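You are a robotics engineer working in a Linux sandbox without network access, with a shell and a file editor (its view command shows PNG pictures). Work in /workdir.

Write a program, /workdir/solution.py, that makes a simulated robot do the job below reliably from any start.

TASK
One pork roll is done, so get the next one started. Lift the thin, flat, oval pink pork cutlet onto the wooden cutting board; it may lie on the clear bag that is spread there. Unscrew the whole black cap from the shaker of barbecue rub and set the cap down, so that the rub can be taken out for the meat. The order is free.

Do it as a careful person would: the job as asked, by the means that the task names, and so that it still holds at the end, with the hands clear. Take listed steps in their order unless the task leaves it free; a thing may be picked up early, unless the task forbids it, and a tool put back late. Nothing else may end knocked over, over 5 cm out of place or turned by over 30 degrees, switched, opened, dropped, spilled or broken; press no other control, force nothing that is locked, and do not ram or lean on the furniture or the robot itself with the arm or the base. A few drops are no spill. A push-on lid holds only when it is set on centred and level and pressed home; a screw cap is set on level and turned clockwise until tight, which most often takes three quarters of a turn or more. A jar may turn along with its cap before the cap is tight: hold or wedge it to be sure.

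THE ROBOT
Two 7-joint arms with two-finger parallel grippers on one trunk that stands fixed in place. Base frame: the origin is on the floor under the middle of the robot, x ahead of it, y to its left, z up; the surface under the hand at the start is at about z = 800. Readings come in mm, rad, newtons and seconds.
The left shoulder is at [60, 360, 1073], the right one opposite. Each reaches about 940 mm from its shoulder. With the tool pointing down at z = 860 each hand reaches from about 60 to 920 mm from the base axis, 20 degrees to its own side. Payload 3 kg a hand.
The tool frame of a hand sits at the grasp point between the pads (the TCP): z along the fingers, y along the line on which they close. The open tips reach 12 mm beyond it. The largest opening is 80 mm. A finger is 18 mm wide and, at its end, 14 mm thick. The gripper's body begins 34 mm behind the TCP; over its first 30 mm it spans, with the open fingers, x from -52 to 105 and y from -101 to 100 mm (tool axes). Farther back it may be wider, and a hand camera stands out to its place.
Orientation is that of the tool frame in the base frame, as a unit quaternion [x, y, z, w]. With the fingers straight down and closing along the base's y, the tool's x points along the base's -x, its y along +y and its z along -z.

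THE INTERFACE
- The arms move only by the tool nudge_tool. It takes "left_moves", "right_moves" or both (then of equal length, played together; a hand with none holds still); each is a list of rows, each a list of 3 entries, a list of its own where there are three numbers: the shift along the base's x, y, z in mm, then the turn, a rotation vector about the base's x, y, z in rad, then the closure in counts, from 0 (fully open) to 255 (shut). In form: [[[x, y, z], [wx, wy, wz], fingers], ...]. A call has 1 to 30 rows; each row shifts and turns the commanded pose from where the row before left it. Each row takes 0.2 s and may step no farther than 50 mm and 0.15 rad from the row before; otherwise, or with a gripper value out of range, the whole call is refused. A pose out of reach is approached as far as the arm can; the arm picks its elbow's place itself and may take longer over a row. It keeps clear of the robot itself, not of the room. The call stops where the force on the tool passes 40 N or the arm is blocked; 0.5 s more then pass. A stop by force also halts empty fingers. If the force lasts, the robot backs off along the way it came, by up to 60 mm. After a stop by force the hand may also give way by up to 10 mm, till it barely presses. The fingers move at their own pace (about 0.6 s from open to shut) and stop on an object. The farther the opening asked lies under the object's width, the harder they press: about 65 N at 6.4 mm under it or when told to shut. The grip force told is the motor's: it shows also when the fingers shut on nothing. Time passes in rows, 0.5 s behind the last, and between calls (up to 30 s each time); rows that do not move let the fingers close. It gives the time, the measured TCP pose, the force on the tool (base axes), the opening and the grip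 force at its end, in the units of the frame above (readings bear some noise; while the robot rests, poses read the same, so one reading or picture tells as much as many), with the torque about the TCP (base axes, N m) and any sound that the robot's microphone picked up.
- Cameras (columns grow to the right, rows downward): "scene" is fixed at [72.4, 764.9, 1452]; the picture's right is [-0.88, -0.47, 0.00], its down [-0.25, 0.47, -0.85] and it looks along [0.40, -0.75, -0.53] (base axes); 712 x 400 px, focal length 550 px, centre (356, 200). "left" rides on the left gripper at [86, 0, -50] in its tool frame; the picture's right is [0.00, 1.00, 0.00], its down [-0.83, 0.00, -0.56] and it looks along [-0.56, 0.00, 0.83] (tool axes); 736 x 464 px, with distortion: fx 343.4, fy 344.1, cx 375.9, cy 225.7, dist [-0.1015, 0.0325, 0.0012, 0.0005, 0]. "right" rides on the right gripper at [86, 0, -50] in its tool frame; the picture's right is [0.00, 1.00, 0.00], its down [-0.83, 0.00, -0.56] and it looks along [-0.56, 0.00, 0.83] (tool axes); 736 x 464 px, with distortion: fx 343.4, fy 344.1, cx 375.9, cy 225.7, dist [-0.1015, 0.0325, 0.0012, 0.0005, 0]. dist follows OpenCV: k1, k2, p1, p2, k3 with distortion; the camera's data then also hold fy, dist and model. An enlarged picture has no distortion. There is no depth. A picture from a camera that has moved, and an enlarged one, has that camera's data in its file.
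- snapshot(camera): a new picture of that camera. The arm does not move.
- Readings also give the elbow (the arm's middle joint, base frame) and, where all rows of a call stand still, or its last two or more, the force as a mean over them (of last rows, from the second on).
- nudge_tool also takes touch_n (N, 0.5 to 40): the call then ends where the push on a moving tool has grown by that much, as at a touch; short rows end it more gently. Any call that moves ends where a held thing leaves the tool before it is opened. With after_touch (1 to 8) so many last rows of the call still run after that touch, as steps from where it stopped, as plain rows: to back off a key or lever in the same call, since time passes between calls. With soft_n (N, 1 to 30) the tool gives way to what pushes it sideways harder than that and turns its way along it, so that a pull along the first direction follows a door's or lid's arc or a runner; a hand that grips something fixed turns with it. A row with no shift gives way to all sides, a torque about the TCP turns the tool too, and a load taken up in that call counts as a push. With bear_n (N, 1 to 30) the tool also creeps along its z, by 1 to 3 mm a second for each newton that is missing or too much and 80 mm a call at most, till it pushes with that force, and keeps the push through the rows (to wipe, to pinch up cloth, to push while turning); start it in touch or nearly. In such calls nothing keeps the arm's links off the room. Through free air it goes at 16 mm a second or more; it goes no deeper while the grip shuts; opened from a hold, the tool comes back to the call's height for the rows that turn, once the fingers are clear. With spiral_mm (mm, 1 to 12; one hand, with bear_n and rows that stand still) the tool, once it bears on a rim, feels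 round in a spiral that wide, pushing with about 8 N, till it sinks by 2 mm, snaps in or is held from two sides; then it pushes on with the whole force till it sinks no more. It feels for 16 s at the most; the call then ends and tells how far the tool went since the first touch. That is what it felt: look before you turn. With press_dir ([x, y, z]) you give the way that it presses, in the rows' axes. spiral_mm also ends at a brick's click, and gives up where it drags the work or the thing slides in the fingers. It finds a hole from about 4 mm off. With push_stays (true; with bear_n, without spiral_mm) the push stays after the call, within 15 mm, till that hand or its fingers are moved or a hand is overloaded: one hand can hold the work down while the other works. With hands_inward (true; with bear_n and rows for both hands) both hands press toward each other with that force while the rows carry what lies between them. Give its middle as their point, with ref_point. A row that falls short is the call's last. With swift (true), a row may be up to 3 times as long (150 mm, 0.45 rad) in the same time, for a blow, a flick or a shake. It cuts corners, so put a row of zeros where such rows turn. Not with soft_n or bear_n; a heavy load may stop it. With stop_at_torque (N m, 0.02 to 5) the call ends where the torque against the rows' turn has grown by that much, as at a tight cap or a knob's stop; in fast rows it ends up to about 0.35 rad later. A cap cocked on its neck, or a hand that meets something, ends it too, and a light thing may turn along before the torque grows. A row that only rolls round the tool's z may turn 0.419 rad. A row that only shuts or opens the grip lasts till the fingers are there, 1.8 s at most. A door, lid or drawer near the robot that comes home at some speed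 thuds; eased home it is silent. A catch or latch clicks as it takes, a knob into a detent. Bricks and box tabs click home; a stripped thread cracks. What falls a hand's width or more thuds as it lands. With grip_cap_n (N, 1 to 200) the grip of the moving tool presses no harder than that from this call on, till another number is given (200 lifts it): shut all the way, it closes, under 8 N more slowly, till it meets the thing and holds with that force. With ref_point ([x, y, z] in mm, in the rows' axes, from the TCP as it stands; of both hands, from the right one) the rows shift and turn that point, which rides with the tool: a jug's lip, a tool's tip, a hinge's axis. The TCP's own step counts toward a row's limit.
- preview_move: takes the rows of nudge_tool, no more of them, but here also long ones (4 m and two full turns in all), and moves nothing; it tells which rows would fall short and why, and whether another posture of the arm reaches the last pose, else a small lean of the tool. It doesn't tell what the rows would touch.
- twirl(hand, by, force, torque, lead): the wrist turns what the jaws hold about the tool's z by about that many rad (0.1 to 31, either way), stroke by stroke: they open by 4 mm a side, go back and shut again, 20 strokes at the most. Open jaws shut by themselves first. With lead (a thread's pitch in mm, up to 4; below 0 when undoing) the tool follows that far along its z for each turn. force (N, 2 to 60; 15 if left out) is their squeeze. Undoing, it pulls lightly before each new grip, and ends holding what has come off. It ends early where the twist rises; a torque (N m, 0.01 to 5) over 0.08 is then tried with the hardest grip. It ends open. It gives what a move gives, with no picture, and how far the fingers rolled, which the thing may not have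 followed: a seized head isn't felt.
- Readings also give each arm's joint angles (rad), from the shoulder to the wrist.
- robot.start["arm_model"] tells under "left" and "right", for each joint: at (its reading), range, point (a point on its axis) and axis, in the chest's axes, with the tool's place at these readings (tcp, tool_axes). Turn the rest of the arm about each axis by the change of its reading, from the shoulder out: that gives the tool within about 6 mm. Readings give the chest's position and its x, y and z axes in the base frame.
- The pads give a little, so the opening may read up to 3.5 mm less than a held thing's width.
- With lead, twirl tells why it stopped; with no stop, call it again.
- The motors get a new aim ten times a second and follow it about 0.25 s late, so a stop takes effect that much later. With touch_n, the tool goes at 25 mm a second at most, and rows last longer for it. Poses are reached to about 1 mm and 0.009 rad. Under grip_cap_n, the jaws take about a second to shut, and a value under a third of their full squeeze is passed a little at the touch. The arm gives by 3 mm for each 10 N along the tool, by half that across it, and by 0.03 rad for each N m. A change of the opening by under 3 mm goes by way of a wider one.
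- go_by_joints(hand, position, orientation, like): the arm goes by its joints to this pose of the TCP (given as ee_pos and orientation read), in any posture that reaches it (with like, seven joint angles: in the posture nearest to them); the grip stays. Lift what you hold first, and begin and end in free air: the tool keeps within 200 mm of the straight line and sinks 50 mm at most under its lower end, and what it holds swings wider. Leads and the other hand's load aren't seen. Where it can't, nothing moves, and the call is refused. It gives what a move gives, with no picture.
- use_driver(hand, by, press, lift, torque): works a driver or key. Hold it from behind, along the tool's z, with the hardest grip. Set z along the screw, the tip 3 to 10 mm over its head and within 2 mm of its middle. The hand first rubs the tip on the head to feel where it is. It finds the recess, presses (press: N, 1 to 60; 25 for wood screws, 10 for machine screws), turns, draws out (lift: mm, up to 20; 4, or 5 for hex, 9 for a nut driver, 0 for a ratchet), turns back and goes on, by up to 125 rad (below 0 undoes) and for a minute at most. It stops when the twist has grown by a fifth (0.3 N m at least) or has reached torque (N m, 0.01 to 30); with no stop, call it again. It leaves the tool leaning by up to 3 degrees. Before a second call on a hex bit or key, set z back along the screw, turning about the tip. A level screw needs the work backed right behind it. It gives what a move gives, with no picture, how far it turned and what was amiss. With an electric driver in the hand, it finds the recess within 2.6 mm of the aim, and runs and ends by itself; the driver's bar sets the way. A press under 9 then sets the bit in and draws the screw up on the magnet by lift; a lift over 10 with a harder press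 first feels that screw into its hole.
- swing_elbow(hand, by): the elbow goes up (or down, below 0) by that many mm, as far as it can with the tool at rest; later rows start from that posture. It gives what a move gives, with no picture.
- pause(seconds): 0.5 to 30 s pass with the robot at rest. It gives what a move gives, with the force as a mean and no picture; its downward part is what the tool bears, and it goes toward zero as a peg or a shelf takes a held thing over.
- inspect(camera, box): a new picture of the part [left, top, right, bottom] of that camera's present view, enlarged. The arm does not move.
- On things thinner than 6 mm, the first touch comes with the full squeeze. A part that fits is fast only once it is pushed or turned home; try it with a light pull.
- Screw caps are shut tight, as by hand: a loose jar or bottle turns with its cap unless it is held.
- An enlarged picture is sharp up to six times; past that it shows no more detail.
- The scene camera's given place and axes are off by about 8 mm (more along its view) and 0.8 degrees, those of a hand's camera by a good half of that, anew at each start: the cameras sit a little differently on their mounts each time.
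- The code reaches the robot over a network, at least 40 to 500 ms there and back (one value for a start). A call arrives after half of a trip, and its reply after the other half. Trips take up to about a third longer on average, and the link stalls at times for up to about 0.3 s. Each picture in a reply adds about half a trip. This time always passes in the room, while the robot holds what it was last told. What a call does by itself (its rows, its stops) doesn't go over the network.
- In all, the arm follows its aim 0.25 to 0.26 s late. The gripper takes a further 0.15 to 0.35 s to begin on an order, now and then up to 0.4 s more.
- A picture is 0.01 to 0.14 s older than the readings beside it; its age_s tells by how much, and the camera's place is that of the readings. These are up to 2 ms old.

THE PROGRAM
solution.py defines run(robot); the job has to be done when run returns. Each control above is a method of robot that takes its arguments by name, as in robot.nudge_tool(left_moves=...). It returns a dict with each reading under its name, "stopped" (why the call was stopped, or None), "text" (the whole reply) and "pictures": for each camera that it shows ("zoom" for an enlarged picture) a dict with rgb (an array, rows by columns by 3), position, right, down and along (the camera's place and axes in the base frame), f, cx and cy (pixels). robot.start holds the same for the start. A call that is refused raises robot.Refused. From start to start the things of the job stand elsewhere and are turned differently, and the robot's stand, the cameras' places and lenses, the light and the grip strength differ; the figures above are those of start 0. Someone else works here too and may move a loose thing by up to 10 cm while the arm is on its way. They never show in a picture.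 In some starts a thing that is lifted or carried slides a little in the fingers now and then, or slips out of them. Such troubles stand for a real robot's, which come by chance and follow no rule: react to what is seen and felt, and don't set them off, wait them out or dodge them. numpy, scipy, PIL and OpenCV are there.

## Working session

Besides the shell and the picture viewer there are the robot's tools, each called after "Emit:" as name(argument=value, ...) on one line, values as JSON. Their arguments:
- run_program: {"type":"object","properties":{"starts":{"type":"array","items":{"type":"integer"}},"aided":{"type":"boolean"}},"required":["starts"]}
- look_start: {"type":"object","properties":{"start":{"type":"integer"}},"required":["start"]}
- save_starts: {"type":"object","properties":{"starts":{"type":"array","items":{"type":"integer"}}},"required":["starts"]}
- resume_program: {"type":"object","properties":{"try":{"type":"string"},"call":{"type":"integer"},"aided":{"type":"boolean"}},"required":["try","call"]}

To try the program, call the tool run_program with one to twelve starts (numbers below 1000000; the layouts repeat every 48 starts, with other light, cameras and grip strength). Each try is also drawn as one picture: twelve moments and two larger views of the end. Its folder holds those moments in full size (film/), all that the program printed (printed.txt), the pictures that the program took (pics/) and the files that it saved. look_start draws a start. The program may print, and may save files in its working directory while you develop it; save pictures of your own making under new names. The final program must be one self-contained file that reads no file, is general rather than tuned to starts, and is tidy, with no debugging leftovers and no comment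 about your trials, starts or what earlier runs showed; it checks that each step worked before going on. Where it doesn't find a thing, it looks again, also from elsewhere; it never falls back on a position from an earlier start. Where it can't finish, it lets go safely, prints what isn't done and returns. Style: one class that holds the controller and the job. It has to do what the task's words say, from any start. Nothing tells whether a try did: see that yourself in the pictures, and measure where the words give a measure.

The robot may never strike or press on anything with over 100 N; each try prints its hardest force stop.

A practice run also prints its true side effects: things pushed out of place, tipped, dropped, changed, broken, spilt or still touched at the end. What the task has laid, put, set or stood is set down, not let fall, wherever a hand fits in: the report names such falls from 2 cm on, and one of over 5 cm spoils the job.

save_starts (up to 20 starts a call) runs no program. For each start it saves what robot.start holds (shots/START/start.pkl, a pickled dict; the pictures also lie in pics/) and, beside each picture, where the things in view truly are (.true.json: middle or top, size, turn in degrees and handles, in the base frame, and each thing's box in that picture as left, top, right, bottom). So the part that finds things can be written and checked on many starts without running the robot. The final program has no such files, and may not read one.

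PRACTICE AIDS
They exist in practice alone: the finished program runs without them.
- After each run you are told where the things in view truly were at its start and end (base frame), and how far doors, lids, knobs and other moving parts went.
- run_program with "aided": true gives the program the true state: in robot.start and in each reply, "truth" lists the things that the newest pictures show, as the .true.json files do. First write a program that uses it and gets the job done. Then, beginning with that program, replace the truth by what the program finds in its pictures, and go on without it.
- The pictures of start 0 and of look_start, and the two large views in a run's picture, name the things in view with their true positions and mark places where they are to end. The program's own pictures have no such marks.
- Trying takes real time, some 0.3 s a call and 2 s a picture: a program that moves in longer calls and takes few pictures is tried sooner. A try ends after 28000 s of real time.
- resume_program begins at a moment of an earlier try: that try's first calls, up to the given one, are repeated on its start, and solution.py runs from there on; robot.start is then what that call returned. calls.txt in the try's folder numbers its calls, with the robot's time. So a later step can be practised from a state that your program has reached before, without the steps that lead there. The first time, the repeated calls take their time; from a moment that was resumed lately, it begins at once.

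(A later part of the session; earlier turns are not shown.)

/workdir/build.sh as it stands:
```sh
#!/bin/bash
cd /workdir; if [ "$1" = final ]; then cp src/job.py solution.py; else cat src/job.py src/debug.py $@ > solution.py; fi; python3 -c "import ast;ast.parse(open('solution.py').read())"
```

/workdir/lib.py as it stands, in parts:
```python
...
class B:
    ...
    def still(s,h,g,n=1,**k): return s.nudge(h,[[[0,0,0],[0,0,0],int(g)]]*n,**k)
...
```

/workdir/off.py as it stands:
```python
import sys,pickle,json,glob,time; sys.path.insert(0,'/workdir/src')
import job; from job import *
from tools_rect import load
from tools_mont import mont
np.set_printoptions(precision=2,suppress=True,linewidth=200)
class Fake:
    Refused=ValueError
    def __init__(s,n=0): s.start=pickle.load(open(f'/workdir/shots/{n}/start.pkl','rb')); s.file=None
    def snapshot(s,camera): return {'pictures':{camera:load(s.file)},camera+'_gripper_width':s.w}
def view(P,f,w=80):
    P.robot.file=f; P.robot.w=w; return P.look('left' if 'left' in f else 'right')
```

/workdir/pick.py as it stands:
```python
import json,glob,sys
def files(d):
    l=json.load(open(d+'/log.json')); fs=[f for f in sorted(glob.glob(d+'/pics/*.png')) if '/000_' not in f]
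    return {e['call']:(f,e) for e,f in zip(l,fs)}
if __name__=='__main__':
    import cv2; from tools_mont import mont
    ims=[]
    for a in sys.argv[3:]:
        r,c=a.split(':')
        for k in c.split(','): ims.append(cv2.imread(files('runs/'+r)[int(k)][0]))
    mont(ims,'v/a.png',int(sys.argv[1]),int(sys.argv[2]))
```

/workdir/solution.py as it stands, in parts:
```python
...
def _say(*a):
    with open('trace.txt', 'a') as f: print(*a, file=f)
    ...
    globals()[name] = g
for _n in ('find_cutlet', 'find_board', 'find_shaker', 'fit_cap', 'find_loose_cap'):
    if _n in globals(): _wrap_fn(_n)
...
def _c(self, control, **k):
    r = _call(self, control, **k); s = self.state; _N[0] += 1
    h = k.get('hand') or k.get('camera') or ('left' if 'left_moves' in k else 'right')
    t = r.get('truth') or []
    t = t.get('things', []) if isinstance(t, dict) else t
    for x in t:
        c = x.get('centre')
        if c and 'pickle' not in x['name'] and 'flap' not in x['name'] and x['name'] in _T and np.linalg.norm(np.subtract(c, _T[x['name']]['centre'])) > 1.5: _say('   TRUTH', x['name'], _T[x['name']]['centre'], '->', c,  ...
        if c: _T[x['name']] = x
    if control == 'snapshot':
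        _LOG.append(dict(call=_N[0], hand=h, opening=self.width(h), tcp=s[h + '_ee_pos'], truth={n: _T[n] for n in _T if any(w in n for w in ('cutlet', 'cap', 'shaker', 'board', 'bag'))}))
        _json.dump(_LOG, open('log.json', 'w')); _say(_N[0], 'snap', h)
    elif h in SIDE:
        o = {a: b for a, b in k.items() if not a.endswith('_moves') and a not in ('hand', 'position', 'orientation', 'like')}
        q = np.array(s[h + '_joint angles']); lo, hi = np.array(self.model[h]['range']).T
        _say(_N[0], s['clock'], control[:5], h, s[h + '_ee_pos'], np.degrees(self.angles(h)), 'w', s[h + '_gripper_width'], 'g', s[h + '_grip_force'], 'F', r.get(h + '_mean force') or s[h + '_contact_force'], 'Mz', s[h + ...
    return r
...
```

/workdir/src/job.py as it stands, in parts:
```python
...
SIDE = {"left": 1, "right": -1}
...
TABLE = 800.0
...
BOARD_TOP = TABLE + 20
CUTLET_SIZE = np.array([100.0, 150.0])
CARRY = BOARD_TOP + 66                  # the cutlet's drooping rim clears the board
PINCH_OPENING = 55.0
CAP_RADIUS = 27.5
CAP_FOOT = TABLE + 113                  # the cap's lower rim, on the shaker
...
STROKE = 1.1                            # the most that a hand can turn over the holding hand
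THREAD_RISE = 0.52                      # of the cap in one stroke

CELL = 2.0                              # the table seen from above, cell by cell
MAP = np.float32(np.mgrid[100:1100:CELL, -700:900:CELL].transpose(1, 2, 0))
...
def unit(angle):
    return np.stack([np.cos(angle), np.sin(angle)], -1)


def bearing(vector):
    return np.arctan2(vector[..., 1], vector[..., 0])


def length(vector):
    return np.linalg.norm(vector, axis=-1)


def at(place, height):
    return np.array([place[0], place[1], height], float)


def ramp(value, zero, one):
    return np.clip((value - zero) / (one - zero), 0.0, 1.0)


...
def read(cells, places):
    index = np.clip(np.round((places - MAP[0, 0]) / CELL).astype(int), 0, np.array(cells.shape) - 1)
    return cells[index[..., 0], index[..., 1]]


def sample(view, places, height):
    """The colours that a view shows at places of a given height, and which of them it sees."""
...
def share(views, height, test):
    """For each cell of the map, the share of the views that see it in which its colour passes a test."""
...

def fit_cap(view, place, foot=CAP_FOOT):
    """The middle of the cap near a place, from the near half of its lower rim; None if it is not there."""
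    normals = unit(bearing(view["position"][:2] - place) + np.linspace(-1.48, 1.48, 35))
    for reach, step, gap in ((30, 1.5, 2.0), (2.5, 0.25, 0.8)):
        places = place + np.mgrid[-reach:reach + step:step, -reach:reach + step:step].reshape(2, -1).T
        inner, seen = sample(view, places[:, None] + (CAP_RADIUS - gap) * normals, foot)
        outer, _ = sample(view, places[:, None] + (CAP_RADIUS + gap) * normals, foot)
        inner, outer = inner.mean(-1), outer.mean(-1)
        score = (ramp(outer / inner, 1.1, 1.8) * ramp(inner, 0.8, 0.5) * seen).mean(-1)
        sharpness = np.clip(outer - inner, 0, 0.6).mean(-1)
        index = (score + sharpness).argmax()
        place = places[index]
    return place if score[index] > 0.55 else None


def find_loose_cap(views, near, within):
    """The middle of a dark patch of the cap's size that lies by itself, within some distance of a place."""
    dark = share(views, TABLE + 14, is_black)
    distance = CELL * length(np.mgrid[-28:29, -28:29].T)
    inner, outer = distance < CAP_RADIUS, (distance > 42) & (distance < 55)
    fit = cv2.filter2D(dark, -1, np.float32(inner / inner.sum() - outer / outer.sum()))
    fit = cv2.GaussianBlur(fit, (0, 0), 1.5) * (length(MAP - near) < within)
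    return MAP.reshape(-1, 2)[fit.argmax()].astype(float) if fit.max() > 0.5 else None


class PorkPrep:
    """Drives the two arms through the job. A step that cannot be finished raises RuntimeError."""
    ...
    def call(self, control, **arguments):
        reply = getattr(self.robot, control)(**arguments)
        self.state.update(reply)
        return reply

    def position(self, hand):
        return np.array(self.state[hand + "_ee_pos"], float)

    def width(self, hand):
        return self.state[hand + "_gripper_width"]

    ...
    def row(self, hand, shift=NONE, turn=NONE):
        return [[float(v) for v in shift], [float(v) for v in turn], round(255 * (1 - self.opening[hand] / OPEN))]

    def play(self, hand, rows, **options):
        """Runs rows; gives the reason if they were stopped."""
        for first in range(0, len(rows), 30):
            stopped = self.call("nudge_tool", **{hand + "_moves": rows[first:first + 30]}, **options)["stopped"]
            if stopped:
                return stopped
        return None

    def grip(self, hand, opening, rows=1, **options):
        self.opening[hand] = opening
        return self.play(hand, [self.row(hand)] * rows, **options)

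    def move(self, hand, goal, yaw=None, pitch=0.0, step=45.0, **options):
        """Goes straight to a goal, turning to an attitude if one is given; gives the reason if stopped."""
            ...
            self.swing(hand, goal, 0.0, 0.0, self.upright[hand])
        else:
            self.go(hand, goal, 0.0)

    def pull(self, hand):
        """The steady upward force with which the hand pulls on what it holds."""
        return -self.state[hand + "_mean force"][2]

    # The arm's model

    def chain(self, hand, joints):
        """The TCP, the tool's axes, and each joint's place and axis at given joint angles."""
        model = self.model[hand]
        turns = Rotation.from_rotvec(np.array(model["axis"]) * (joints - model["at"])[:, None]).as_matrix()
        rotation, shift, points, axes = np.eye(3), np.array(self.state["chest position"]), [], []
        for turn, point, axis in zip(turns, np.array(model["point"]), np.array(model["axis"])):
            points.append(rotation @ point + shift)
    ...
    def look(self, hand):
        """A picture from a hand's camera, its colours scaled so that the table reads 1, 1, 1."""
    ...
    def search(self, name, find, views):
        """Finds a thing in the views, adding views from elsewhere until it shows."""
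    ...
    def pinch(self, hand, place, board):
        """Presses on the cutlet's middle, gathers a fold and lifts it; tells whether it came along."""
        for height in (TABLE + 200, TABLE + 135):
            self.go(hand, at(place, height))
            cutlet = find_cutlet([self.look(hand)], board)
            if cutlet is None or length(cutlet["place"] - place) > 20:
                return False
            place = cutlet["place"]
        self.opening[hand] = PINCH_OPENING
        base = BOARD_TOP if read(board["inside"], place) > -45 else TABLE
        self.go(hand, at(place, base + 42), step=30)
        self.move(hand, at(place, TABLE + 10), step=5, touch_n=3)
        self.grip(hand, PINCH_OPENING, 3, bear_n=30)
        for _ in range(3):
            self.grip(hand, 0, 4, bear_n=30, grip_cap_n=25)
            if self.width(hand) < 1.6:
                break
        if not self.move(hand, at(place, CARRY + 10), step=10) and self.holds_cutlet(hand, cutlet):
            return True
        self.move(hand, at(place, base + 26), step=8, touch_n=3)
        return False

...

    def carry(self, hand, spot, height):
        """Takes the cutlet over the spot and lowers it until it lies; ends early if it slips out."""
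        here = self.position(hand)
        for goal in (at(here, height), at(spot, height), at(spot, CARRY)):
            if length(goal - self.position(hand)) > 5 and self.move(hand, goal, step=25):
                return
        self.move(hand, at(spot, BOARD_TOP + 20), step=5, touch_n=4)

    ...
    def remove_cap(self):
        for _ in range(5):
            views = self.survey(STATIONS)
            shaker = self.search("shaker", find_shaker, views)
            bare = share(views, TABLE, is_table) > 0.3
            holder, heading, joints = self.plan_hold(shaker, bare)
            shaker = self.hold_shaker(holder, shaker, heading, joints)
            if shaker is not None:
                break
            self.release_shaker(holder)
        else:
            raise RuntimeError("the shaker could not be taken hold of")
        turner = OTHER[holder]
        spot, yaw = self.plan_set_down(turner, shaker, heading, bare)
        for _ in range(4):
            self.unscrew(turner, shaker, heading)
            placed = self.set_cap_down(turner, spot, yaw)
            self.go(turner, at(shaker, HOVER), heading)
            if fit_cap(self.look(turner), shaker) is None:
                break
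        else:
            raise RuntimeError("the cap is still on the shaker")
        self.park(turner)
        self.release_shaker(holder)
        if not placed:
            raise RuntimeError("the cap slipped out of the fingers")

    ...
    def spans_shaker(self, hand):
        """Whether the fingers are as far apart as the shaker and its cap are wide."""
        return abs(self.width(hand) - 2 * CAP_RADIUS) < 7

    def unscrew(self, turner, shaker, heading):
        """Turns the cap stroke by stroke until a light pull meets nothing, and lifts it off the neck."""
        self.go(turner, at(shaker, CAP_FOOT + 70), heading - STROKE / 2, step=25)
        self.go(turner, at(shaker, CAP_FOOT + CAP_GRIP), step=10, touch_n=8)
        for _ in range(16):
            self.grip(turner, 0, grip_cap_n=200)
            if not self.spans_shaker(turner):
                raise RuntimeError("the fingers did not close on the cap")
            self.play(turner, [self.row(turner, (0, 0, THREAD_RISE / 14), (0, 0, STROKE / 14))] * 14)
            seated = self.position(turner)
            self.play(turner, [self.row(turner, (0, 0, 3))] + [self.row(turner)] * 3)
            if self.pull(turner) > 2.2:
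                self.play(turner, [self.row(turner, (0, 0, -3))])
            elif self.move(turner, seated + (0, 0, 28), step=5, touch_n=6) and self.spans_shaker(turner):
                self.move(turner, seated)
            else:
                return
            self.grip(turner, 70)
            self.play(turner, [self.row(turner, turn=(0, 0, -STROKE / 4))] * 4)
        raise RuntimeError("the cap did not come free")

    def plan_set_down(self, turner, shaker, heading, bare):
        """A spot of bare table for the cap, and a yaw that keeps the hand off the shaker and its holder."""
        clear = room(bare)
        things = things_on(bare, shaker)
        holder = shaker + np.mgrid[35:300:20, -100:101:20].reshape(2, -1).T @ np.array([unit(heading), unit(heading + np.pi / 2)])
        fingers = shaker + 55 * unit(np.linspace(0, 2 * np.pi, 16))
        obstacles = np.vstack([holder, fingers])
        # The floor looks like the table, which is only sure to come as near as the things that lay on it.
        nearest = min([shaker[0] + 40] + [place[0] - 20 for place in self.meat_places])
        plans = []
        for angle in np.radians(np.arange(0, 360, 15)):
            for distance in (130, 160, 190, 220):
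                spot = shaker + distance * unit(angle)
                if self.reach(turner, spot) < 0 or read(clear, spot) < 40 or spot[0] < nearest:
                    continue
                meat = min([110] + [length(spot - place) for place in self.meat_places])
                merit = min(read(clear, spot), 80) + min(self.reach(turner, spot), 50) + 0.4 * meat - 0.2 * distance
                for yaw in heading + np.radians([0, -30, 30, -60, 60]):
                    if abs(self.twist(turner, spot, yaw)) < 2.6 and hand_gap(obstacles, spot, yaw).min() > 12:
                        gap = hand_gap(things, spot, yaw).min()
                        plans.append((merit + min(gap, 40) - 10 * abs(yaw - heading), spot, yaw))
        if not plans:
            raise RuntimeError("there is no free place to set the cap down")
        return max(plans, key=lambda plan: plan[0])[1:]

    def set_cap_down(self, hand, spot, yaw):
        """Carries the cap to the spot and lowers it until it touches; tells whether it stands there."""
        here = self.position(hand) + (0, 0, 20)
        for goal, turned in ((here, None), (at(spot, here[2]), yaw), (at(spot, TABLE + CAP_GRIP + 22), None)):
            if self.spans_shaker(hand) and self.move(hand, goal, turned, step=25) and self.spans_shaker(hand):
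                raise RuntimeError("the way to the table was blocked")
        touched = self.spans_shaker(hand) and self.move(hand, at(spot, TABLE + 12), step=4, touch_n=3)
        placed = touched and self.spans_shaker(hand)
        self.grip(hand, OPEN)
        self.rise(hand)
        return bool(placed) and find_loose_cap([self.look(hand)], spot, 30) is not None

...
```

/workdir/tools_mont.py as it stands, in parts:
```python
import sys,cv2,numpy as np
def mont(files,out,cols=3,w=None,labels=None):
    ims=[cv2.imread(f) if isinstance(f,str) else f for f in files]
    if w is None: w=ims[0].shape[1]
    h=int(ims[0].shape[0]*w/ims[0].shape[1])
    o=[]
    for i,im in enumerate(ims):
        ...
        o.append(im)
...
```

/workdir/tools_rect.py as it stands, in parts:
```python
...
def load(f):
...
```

View /workdir/v/a.png

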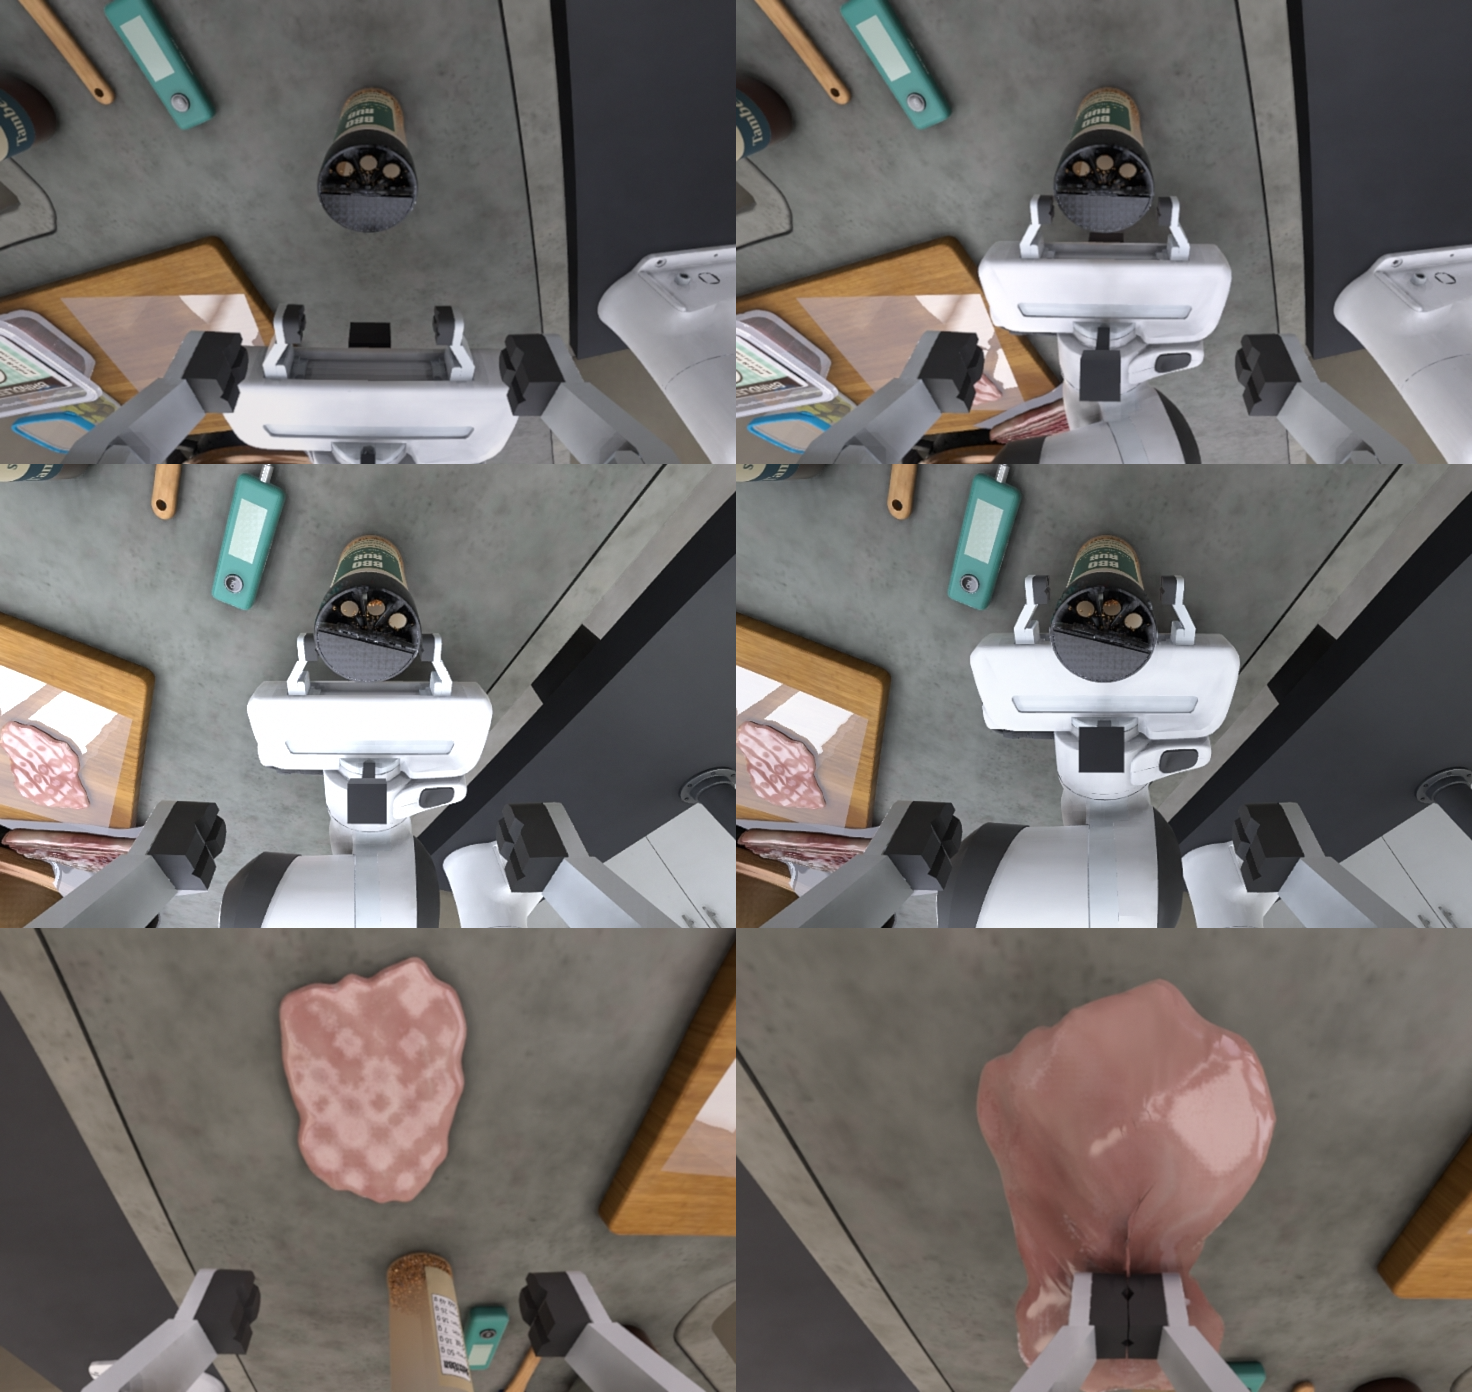

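```bash
cd /workdir && cat > t9.py <<'EOF'
from off import *
from pick import files
import re,os
def capset(pats):
    out=[]
    for d in sorted(sum([glob.glob('runs/'+p) for p in pats],[])):
        if not os.path.exists(d+'/log.json'): continue
        F=files(d); L=open(d+'/trace.txt').read().split('\n'); P=PorkPrep(Fake(0)); seen=set()
        for k in sorted(F)[:2]: view(P,F[k][0])
        off=False; n=0
        for i,l in enumerate(L):
            if l.startswith('< unscrew'): off=True
            if l.startswith('> hold_shaker'): n+=1
            if 'fit_cap' in l and n<=1:
                k=int(L[i-1].split()[0]); f,e=F[k]
                T=e['truth'].get('barbecue rub shaker')
                v=view(P,f,e['opening']); v.pop('rgb'); v['colour']=v['colour']
                out.append(dict(run=d[5:],call=k,view=v,true=np.array(T['centre'][:2]) if T else None,off=off,tcp=np.array(e['tcp'][:2]),file=f))
    return out
if __name__=='__main__':
    D=capset(['014_*','015_*','018_*']); pickle.dump(D,open('/tmp/capset.pkl','wb')); print(len(D))
EOF
python3 t9.py && cat > t10.py <<'EOF'
from off import *
D=pickle.load(open('/tmp/capset.pkl','rb'))
def blackness(c):
    return ramp(c.mean(-1),0.8,0.45)*ramp(np.ptp(c,axis=-1),0.3,0.15)
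def scores(view,place,places,gap,kind):
    normals = unit(bearing(view["position"][:2] - place) + np.linspace(-1.48, 1.48, 35))
    inner, seen = sample(view, places[:, None] + (CAP_RADIUS - gap) * normals, CAP_FOOT)
    outer, _ = sample(view, places[:, None] + (CAP_RADIUS + gap) * normals, CAP_FOOT)
    i,o=inner.mean(-1),outer.mean(-1)
    if kind==0:
        s=(ramp(o / i, 1.1, 1.8) * ramp(i, 0.8, 0.5) * seen).mean(-1); return s, s+np.clip(o-i,0,.6).mean(-1)
    if kind==1:
        s=(ramp(o - i, 0.05, 0.25) * ramp(i, 0.8, 0.5) * seen).mean(-1); return s, s+np.clip(o-i,0,.6).mean(-1)
    if kind==2:
        beyond,_=sample(view, places[:, None] + (CAP_RADIUS + 5) * normals, CAP_FOOT)
        wall,_=sample(view, places[:, None] + (CAP_RADIUS - 5) * normals, CAP_FOOT)
        s=(ramp(o / i, 1.1, 1.8) * ramp(i, 0.8, 0.5) * seen*ramp(beyond.max(-1),0.4,0.6)).mean(-1)*ramp(wall.mean(-1),.8,.5).mean(-1); return s, s+np.clip(o-i,0,.6).mean(-1)
if __name__=='__main__':
  for kind in (0,1,2):
    R=[]
    for d in D:
        if d['run']=='015_start17' and d['call']>54: continue
        place=d['true']; places = place + np.mgrid[-30:31.5:1.5, -30:31.5:1.5].reshape(2, -1).T
        s,t=scores(d['view'],place,places,2.0,kind); i=t.argmax(); far=length(places-places[i])>6
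        p=places[i]; fine=p+np.mgrid[-2.5:2.75:.25, -2.5:2.75:.25].reshape(2, -1).T
        s2,t2=scores(d['view'],p,fine,.8,kind); j=t2.argmax()
        R.append((d['run'],d['call'],d['off'],s[i],s2[j],t[i]-t[far].max(),fine[j]-place))
    on=[r for r in R if not r[2]]; off=[r for r in R if r[2]]
    print('kind',kind,'on coarse',np.percentile([r[3] for r in on],[0,5,50]),'fine',np.percentile([r[4] for r in on],[0,5,50]),'margin',np.percentile([r[5] for r in on],[0,5,50]),'off',np.max([r[3] for r in off]).round(2),np.max([r[4] for r in off]).round(2))
    for r in sorted(on,key=lambda r:r[5])[:5]: print('   ',r[:2],np.array(r[3:6]),r[6])
EOF
python3 t10.py
```

```text
190
kind 0 on coarse [0.68 0.75 0.89] fine [0.62 0.69 0.85] margin [0.04 0.16 0.56] off 0.53 0.48
    ('018_start48', 51) [0.9  0.85 0.04] [0.5  1.75]
    ('018_start61', 50) [0.86 0.8  0.08] [ 5.75 -0.5 ]
    ('018_start61', 52) [0.89 0.79 0.09] [ 6.  -0.5]
    ('018_start61', 54) [0.87 0.77 0.1 ] [ 6.  -0.5]
    ('018_start48', 47) [0.92 0.92 0.1 ] [0.5  1.75]
kind 1 on coarse [0.69 0.78 0.91] fine [0.64 0.71 0.89] margin [0.07 0.16 0.62] off 0.53 0.48
    ('018_start48', 51) [0.92 0.93 0.07] [0.25 1.75]
    ('015_start27', 63) [0.8  0.72 0.08] [-2.75 -5.25]
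    ('018_start61', 56) [0.81 0.68 0.1 ] [1.75 7.75]
    ('018_start48', 47) [0.94 0.94 0.12] [0.5  1.75]
    ('018_start61', 50) [0.88 0.88 0.13] [ 5.75 -0.25]
kind 2 on coarse [0.41 0.54 0.75] fine [0.38 0.51 0.69] margin [0.22 0.33 0.61] off 0.25 0.22
    ('018_start51', 59) [0.55 0.46 0.22] [-2.   -2.75]
    ('018_start55', 60) [0.41 0.38 0.25] [-6.    2.25]
    ('015_start19', 56) [0.62 0.55 0.27] [ 0.75 -3.25]
    ('018_start58', 59) [0.61 0.5  0.28] [1.   1.25]
    ('015_start27', 63) [0.5  0.42 0.3 ] [-2.75 -5.5 ]
```

```bash
cd /workdir && python3 - <<'EOF'
import glob,re,numpy as np
for d in sorted(glob.glob('runs/018_*')):
    L=open(d+'/trace.txt').read().split('\n'); out=[]
    for i,l in enumerate(L):
        m=re.search(r'nudge (\w+) \[.*?, .*?, (.*?)\].* g ([\d.]+) F \[(.*?), (.*?), (.*?)\]',l)
        if m and float(m[3])<0.5 and float(m[2])>1000 and max(len(x.split('.')[1]) for x in m.groups()[3:])==2: out.append((m[1][0],float(m[6])))
    print(d,out)
EOF
grep -h "^9[89] " runs/018_start55/calls.txt
```

```text
runs/018_start17 [('l', 0.22)]
runs/018_start48 [('l', 0.3), ('l', 0.41), ('r', 0.23)]
runs/018_start50 [('l', 0.13)]
runs/018_start51 [('l', -0.04)]
runs/018_start52 [('l', -0.29), ('l', 0.0)]
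runs/018_start55 [('l', 0.1)]
runs/018_start56 [('l', -0.13)]
runs/018_start58 [('l', -0.02)]
runs/018_start59 [('l', 0.01)]
runs/018_start61 [('l', 0.11)]
runs/018_start62 [('l', -0.06)]
runs/018_start63 [('l', 0.06)]
98 165.6 s nudge_tool
99 167.9 s nudge_tool
```

```bash
cd /workdir && cat > t11.py <<'EOF'
from off import *
D=pickle.load(open('/tmp/capset.pkl','rb'))
def scores(view,place,places,gap,w,lo,hi,far):
    normals = unit(bearing(view["position"][:2] - place) + np.linspace(-1.48, 1.48, 35))
    inner, seen = sample(view, places[:, None] + (CAP_RADIUS - gap) * normals, CAP_FOOT)
    outer, _ = sample(view, places[:, None] + (CAP_RADIUS + gap) * normals, CAP_FOOT)
    beyond,_=sample(view, places[:, None] + (CAP_RADIUS + far*gap) * normals, CAP_FOOT)
    i,o=inner.mean(-1),outer.mean(-1)
    e=ramp(o / i, 1.1, 1.8) * ramp(i, 0.8, 0.5) * seen
    s=e.mean(-1); return s, s+np.clip(o-i,0,.6).mean(-1)+w*(e*ramp(beyond.max(-1),lo,hi)).mean(-1)
for cfg in ((0,.4,.6,2.5),(1,.4,.6,2.5),(1,.5,.8,2.5),(1,.5,.8,1),(2,.4,.7,2)):
    R=[]
    for d in D:
        if d['run']=='015_start17' and d['call']>54: continue
        place=d['true']; places = place + np.mgrid[-30:31.5:1.5, -30:31.5:1.5].reshape(2, -1).T
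        s,t=scores(d['view'],place,places,2.0,*cfg); i=t.argmax(); far=length(places-places[i])>6
        p=places[i]; fine=p+np.mgrid[-2.5:2.75:.25, -2.5:2.75:.25].reshape(2, -1).T
        s2,t2=scores(d['view'],p,fine,.8,*cfg); j=t2.argmax()
        R.append((d['run'],d['call'],d['off'],s[i],s2[j],1-t[far].max()/t[i],fine[j]-place))
    on=[r for r in R if not r[2]]; off=[r for r in R if r[2]]
    print(cfg,'on coarse',np.percentile([r[3] for r in on],[0,5,50]),'fine',np.percentile([r[4] for r in on],[0,5,50]),'margin',np.percentile([r[5] for r in on],[0,5,50]),'off',np.max([r[3] for r in off]).round(2),np.max([r[4] for r in off]).round(2))
    E=[]
    for run in sorted({r[0] for r in on}):
        rr=[r for r in on if r[0]==run]; E.append([length((rr[0][6]+rr[1][6])/2), max(length(r[6]-rr[2][6]) for r in rr[2:7])])
    print('    mean-of-two error, drift',np.mean(E,0),np.max(E,0), [(r[0][4:],r[1],round(r[5],2)) for r in sorted(on,key=lambda r:r[5])[:3]])
EOF
python3 t11.py; python3 - <<'EOF'
import pickle,cv2,sys
sys.path.insert(0,'/workdir')
from tools_mont import mont
D=pickle.load(open('/tmp/capset.pkl','rb'))
mont([cv2.imread('/workdir/'+d['file'])[40:300,230:510] for d in D if d['off']][:10],'/workdir/v/a.png',5,280)
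EOF
```

```text
(0, 0.4, 0.6, 2.5) on coarse [0.68 0.75 0.89] fine [0.62 0.69 0.85] margin [0.03 0.12 0.41] off 0.53 0.48
    mean-of-two error, drift [0.62 0.83] [1.07 9.39] [('start48', 51, np.float32(0.03)), ('start61', 50, np.float32(0.06)), ('start61', 52, np.float32(0.07))]
(1, 0.4, 0.6, 2.5) on coarse [0.68 0.75 0.89] fine [0.62 0.69 0.85] margin [0.1  0.28 0.43] off 0.53 0.48
    mean-of-two error, drift [0.61 0.5 ] [1.19 1.12] [('start61', 56, np.float32(0.1)), ('start61', 50, np.float32(0.2)), ('start48', 51, np.float32(0.22))]
(1, 0.5, 0.8, 2.5) on coarse [0.68 0.75 0.89] fine [0.63 0.69 0.85] margin [0.08 0.26 0.44] off 0.53 0.48
    mean-of-two error, drift [0.6  0.53] [1.19 1.12] [('start61', 56, np.float32(0.08)), ('start61', 50, np.float32(0.2)), ('start56', 55, np.float32(0.22))]
(1, 0.5, 0.8, 1) on coarse [0.68 0.75 0.89] fine [0.62 0.69 0.85] margin [0.   0.24 0.48] off 0.53 0.48
    mean-of-two error, drift [0.61 0.89] [1.19 9.49] [('start61', 56, np.float32(0.0)), ('start48', 51, np.float32(0.18)), ('start61', 50, np.float32(0.19))]
(2, 0.4, 0.7, 2) on coarse [0.68 0.74 0.89] fine [0.63 0.69 0.85] margin [0.23 0.31 0.47] off 0.53 0.48
    mean-of-two error, drift [0.59 0.52] [1.19 1.06] [('start61', 56, np.float32(0.23)), ('start56', 55, np.float32(0.24)), ('start58', 57, np.float32(0.26))]
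```

View /workdir/v/a.png

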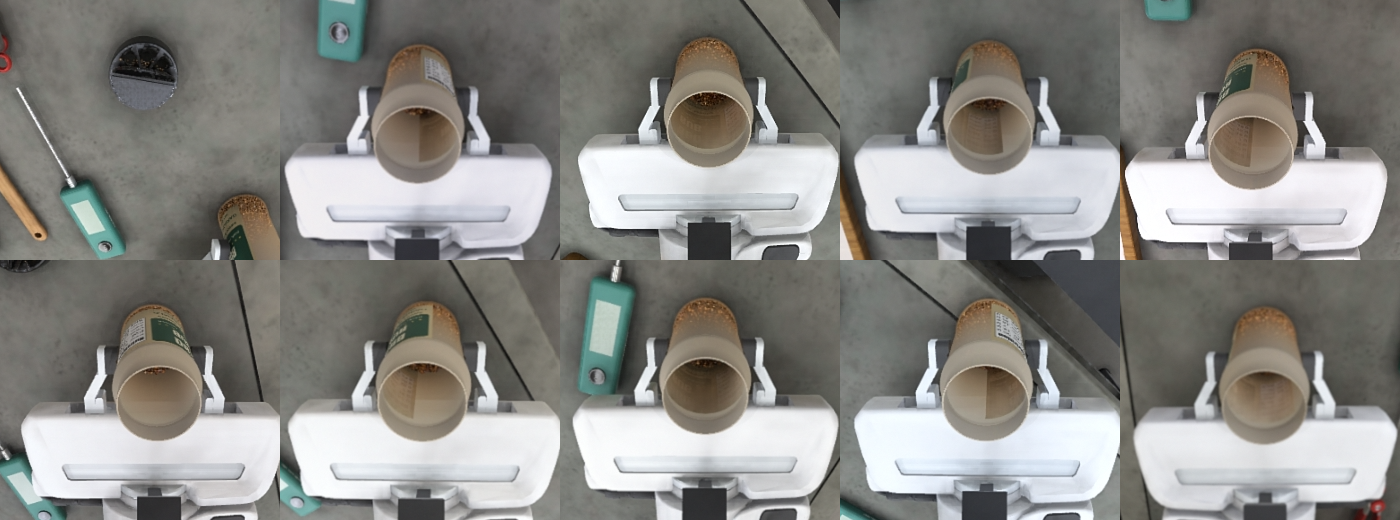

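```bash
cd /workdir && python3 - <<'EOF'
s=open('src/job.py').read()
def rep(a,b,n=1):
    global s
    assert s.count(a)==n,(a,s.count(a))
    s=s.replace(a,b)
def between(a,b,new):
    global s
    i=s.index(a); j=s.index(b,i); s=s[:i]+new+s[j:]
between("def fit_cap(","def find_loose_cap(",'''def fit_cap(view, place):
    """The middle of the cap on a shaker near a place, from the near half of its lower rim; None if it is not there."""
    normals = unit(bearing(view["position"][:2] - place) + np.linspace(-1.48, 1.48, 35))
    for reach, step, gap in ((30, 1.5, 2.0), (2.5, 0.25, 0.8)):
        places = place + np.mgrid[-reach:reach + step:step, -reach:reach + step:step].reshape(2, -1).T
        (inner, seen), (outer, _), (beyond, _) = (sample(view, places[:, None] + (CAP_RADIUS + offset) * normals, CAP_FOOT)
                                                  for offset in (-gap, gap, 2 * gap))
        inner, outer = inner.mean(-1), outer.mean(-1)
        edge = ramp(outer / inner, 1.1, 1.8) * ramp(inner, 0.8, 0.5) * seen
        # The cap's upper rim is an edge too, but has the black wall beyond it.
        index = (edge * (1 + 2 * ramp(beyond.max(-1), 0.4, 0.7)) + np.clip(outer - inner, 0, 0.6)).mean(-1).argmax()
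        place = places[index]
    return place if edge[index].mean() > 0.52 else None


def is_capped(view, shaker):
    """Whether the shaker's mouth looks black."""
    return share([view], CAP_FOOT + 20, is_black)[length(MAP - shaker) < 18].mean() > 0.4


''')
between("    def pull(self, hand):","    # The arm's model",'''    def force(self, hand):
        """The mean force on the hand when it last stood still."""
        return np.array(self.state[hand + "_mean force"], float)

''')
between("        self.move(hand, at(place, TABLE + 10), step=5, touch_n=3)","    def carry(",'''        self.move(hand, at(place, TABLE + 10), step=3, touch_n=3)
        self.grip(hand, PINCH_OPENING, 3, bear_n=30)
        for _ in range(3):
            self.grip(hand, 0, 4, bear_n=30, grip_cap_n=25)
            if self.width(hand) < 1.6:
                break
        if not self.move(hand, at(place, CARRY + 10), step=10) and self.holds_cutlet(hand):
            return True
        self.move(hand, at(place, base + 26), step=4, touch_n=3)
        return False

    def holds_cutlet(self, hand):
        """Whether the hand bears the cutlet's weight."""
        self.call("pause", seconds=3)
        return -self.force(hand)[2] > CUTLET_WEIGHT / 2

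''')
rep("CARRY = BOARD_TOP + 66 ","CUTLET_WEIGHT = 0.9                     # N\nCARRY = BOARD_TOP + 66 ")
rep("THREAD_RISE = 0.52                      # of the cap in one stroke\n","THREAD_RISE = 0.52                      # of the cap in one stroke\nGIVE = np.array([0.25, 0.25, 0.45])     # of the two arms together, in mm for each N\n")
between("            seated = self.position(turner)","    def plan_set_down(",'''            if self.lift_cap(turner):
                return
            self.grip(turner, 70)
            self.play(turner, [self.row(turner, turn=(0, 0, -STROKE / 4))] * 4)
        raise RuntimeError("the cap did not come free")

    def lift_cap(self, hand):
        """Draws the cap up in small steps, giving way sideways; eases off if its thread still holds it."""
        yielding = np.zeros(3)
        for step in (2, 2, 2, 2, 4, 6, 10):
            self.play(hand, [self.row(hand, at(yielding, step))] + [self.row(hand)] * 3)
            yielding = GIVE * self.force(hand)
            if self.force(hand)[2] < -3 and self.spans_shaker(hand):
                self.play(hand, [self.row(hand, yielding)])
                return False
        return True

''')
rep("at(spot, TABLE + 12), step=4, touch_n=3)","at(spot, TABLE + 12), step=1.2, touch_n=3)")
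rep("            if fit_cap(self.look(turner), shaker) is None:\n                break","            if not is_capped(self.look(turner), shaker):\n                break")
open('src/job.py','w').write(s)
d=open('src/debug.py').read()
d=d.replace("'find_loose_cap'):","'find_loose_cap', 'is_capped'):").replace("    elif h in SIDE:","    elif control == 'pause':\n        _say(_N[0], 'pause', r.get('left_mean force'), r.get('right_mean force'))\n    elif h in SIDE:").replace("(r['stopped'] or '')[-60:]","(r['stopped'] or '')[:70], r.get('sound') or ''")
open('src/debug.py','w').write(d)
EOF
./build.sh; python3 - <<'EOF'
import sys; sys.path.insert(0,'/workdir')
from off import *
D=pickle.load(open('/tmp/capset.pkl','rb'))
f=lambda d: share([d['view']], CAP_FOOT + 20, is_black)[length(MAP - d['true']) < 18].mean()
print(np.sort([f(d) for d in D[::3] if not d['off'] and not (d['run']=='015_start17' and d['call']>54)])[:8], np.sort([f(d) for d in D if d['off']]))
EOF
for s in 17 50 51 52 55 56 58 59 61 62 63; do sed -n '/^< unscrew/,/^< set_cap_down/p' runs/018_start$s/trace.txt | python3 -c "
import sys,re
o=[];c=None
for l in sys.stdin:
    m=re.search(r'TRUTH black.*-> \[(.*?)\] (\S+) (\S+)',l)
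    if m: c=[float(x) for x in m[1].split(',')]; t=m[3]
    m=re.search(r'nudge \w+ \[(.*?)\]',l)
    if m and c: p=[float(x) for x in m[1].split(',')]; o.append((round(p[2]-c[2]),t)); c=None
print($s,o)"; done
```

```text
[0.38 0.43 0.46 0.48 0.49 0.49 0.52 0.52] [0.   0.   0.   0.   0.   0.   0.   0.   0.01 0.02 0.14]
17 [(8, '1'), (8, '1'), (8, '1'), (8, '1')]
50 [(8, '0'), (7, '1'), (8, '1'), (7, '1')]
51 [(10, '0'), (10, '0'), (10, '0'), (10, '0')]
52 [(7, '1'), (6, '2'), (7, '2'), (7, '2')]
55 [(6, '1'), (7, '1'), (6, '1'), (7, '0')]
56 [(6, '0'), (7, '0'), (7, '1'), (7, '0')]
58 [(8, '0'), (9, '1'), (8, '0'), (9, '0')]
59 [(7, '2'), (6, '2'), (6, '2'), (6, '2')]
61 [(9, '1'), (8, '1'), (9, '1'), (8, '1')]
62 [(7, '1'), (7, '1'), (8, '1'), (7, '1'), (8, '0')]
63 [(6, '0'), (6, '0'), (6, '0'), (6, '0')]
```

```bash
cd /workdir && python3 - <<'EOF'
import sys; sys.path.insert(0,'/workdir')
from off import *
D=pickle.load(open('/tmp/capset.pkl','rb'))
def f(d):
    c,_=sample(d['view'],MAP[length(MAP - d['true']) < 18][None],CAP_FOOT+20); return np.median(c[...,0]/c[...,2])
print(np.sort([f(d) for d in D if not d['off'] and not (d['run']=='015_start17' and d['call']>54)])[-8:], np.sort([f(d) for d in D if d['off']]))
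EOF
python3 - <<'EOF'
s=open('/workdir/src/job.py').read()
i=s.index("def is_capped("); j=s.index("def find_loose_cap(")
s=s[:i]+'''def is_open(view, shaker):
    """Whether the shaker shows its tan mouth instead of the black cap."""
    colour, _ = sample(view, MAP[length(MAP - shaker) < 18][None], CAP_FOOT + 20)
    return np.median(colour[..., 0] / colour[..., 2]) > 1.14


'''+s[j:]
s=s.replace("if not is_capped(self.look(turner), shaker):","if is_open(self.look(turner), shaker):")
open('/workdir/src/job.py','w').write(s)
EOF
sed -i "s/'is_capped'/'is_open'/" src/debug.py; ./build.sh
```

```text
[0.97 0.98 0.98 0.99 0.99 1.   1.02 1.03] [1.09 1.23 1.23 1.26 1.27 1.27 1.3  1.35 1.36 1.47 1.48]
```

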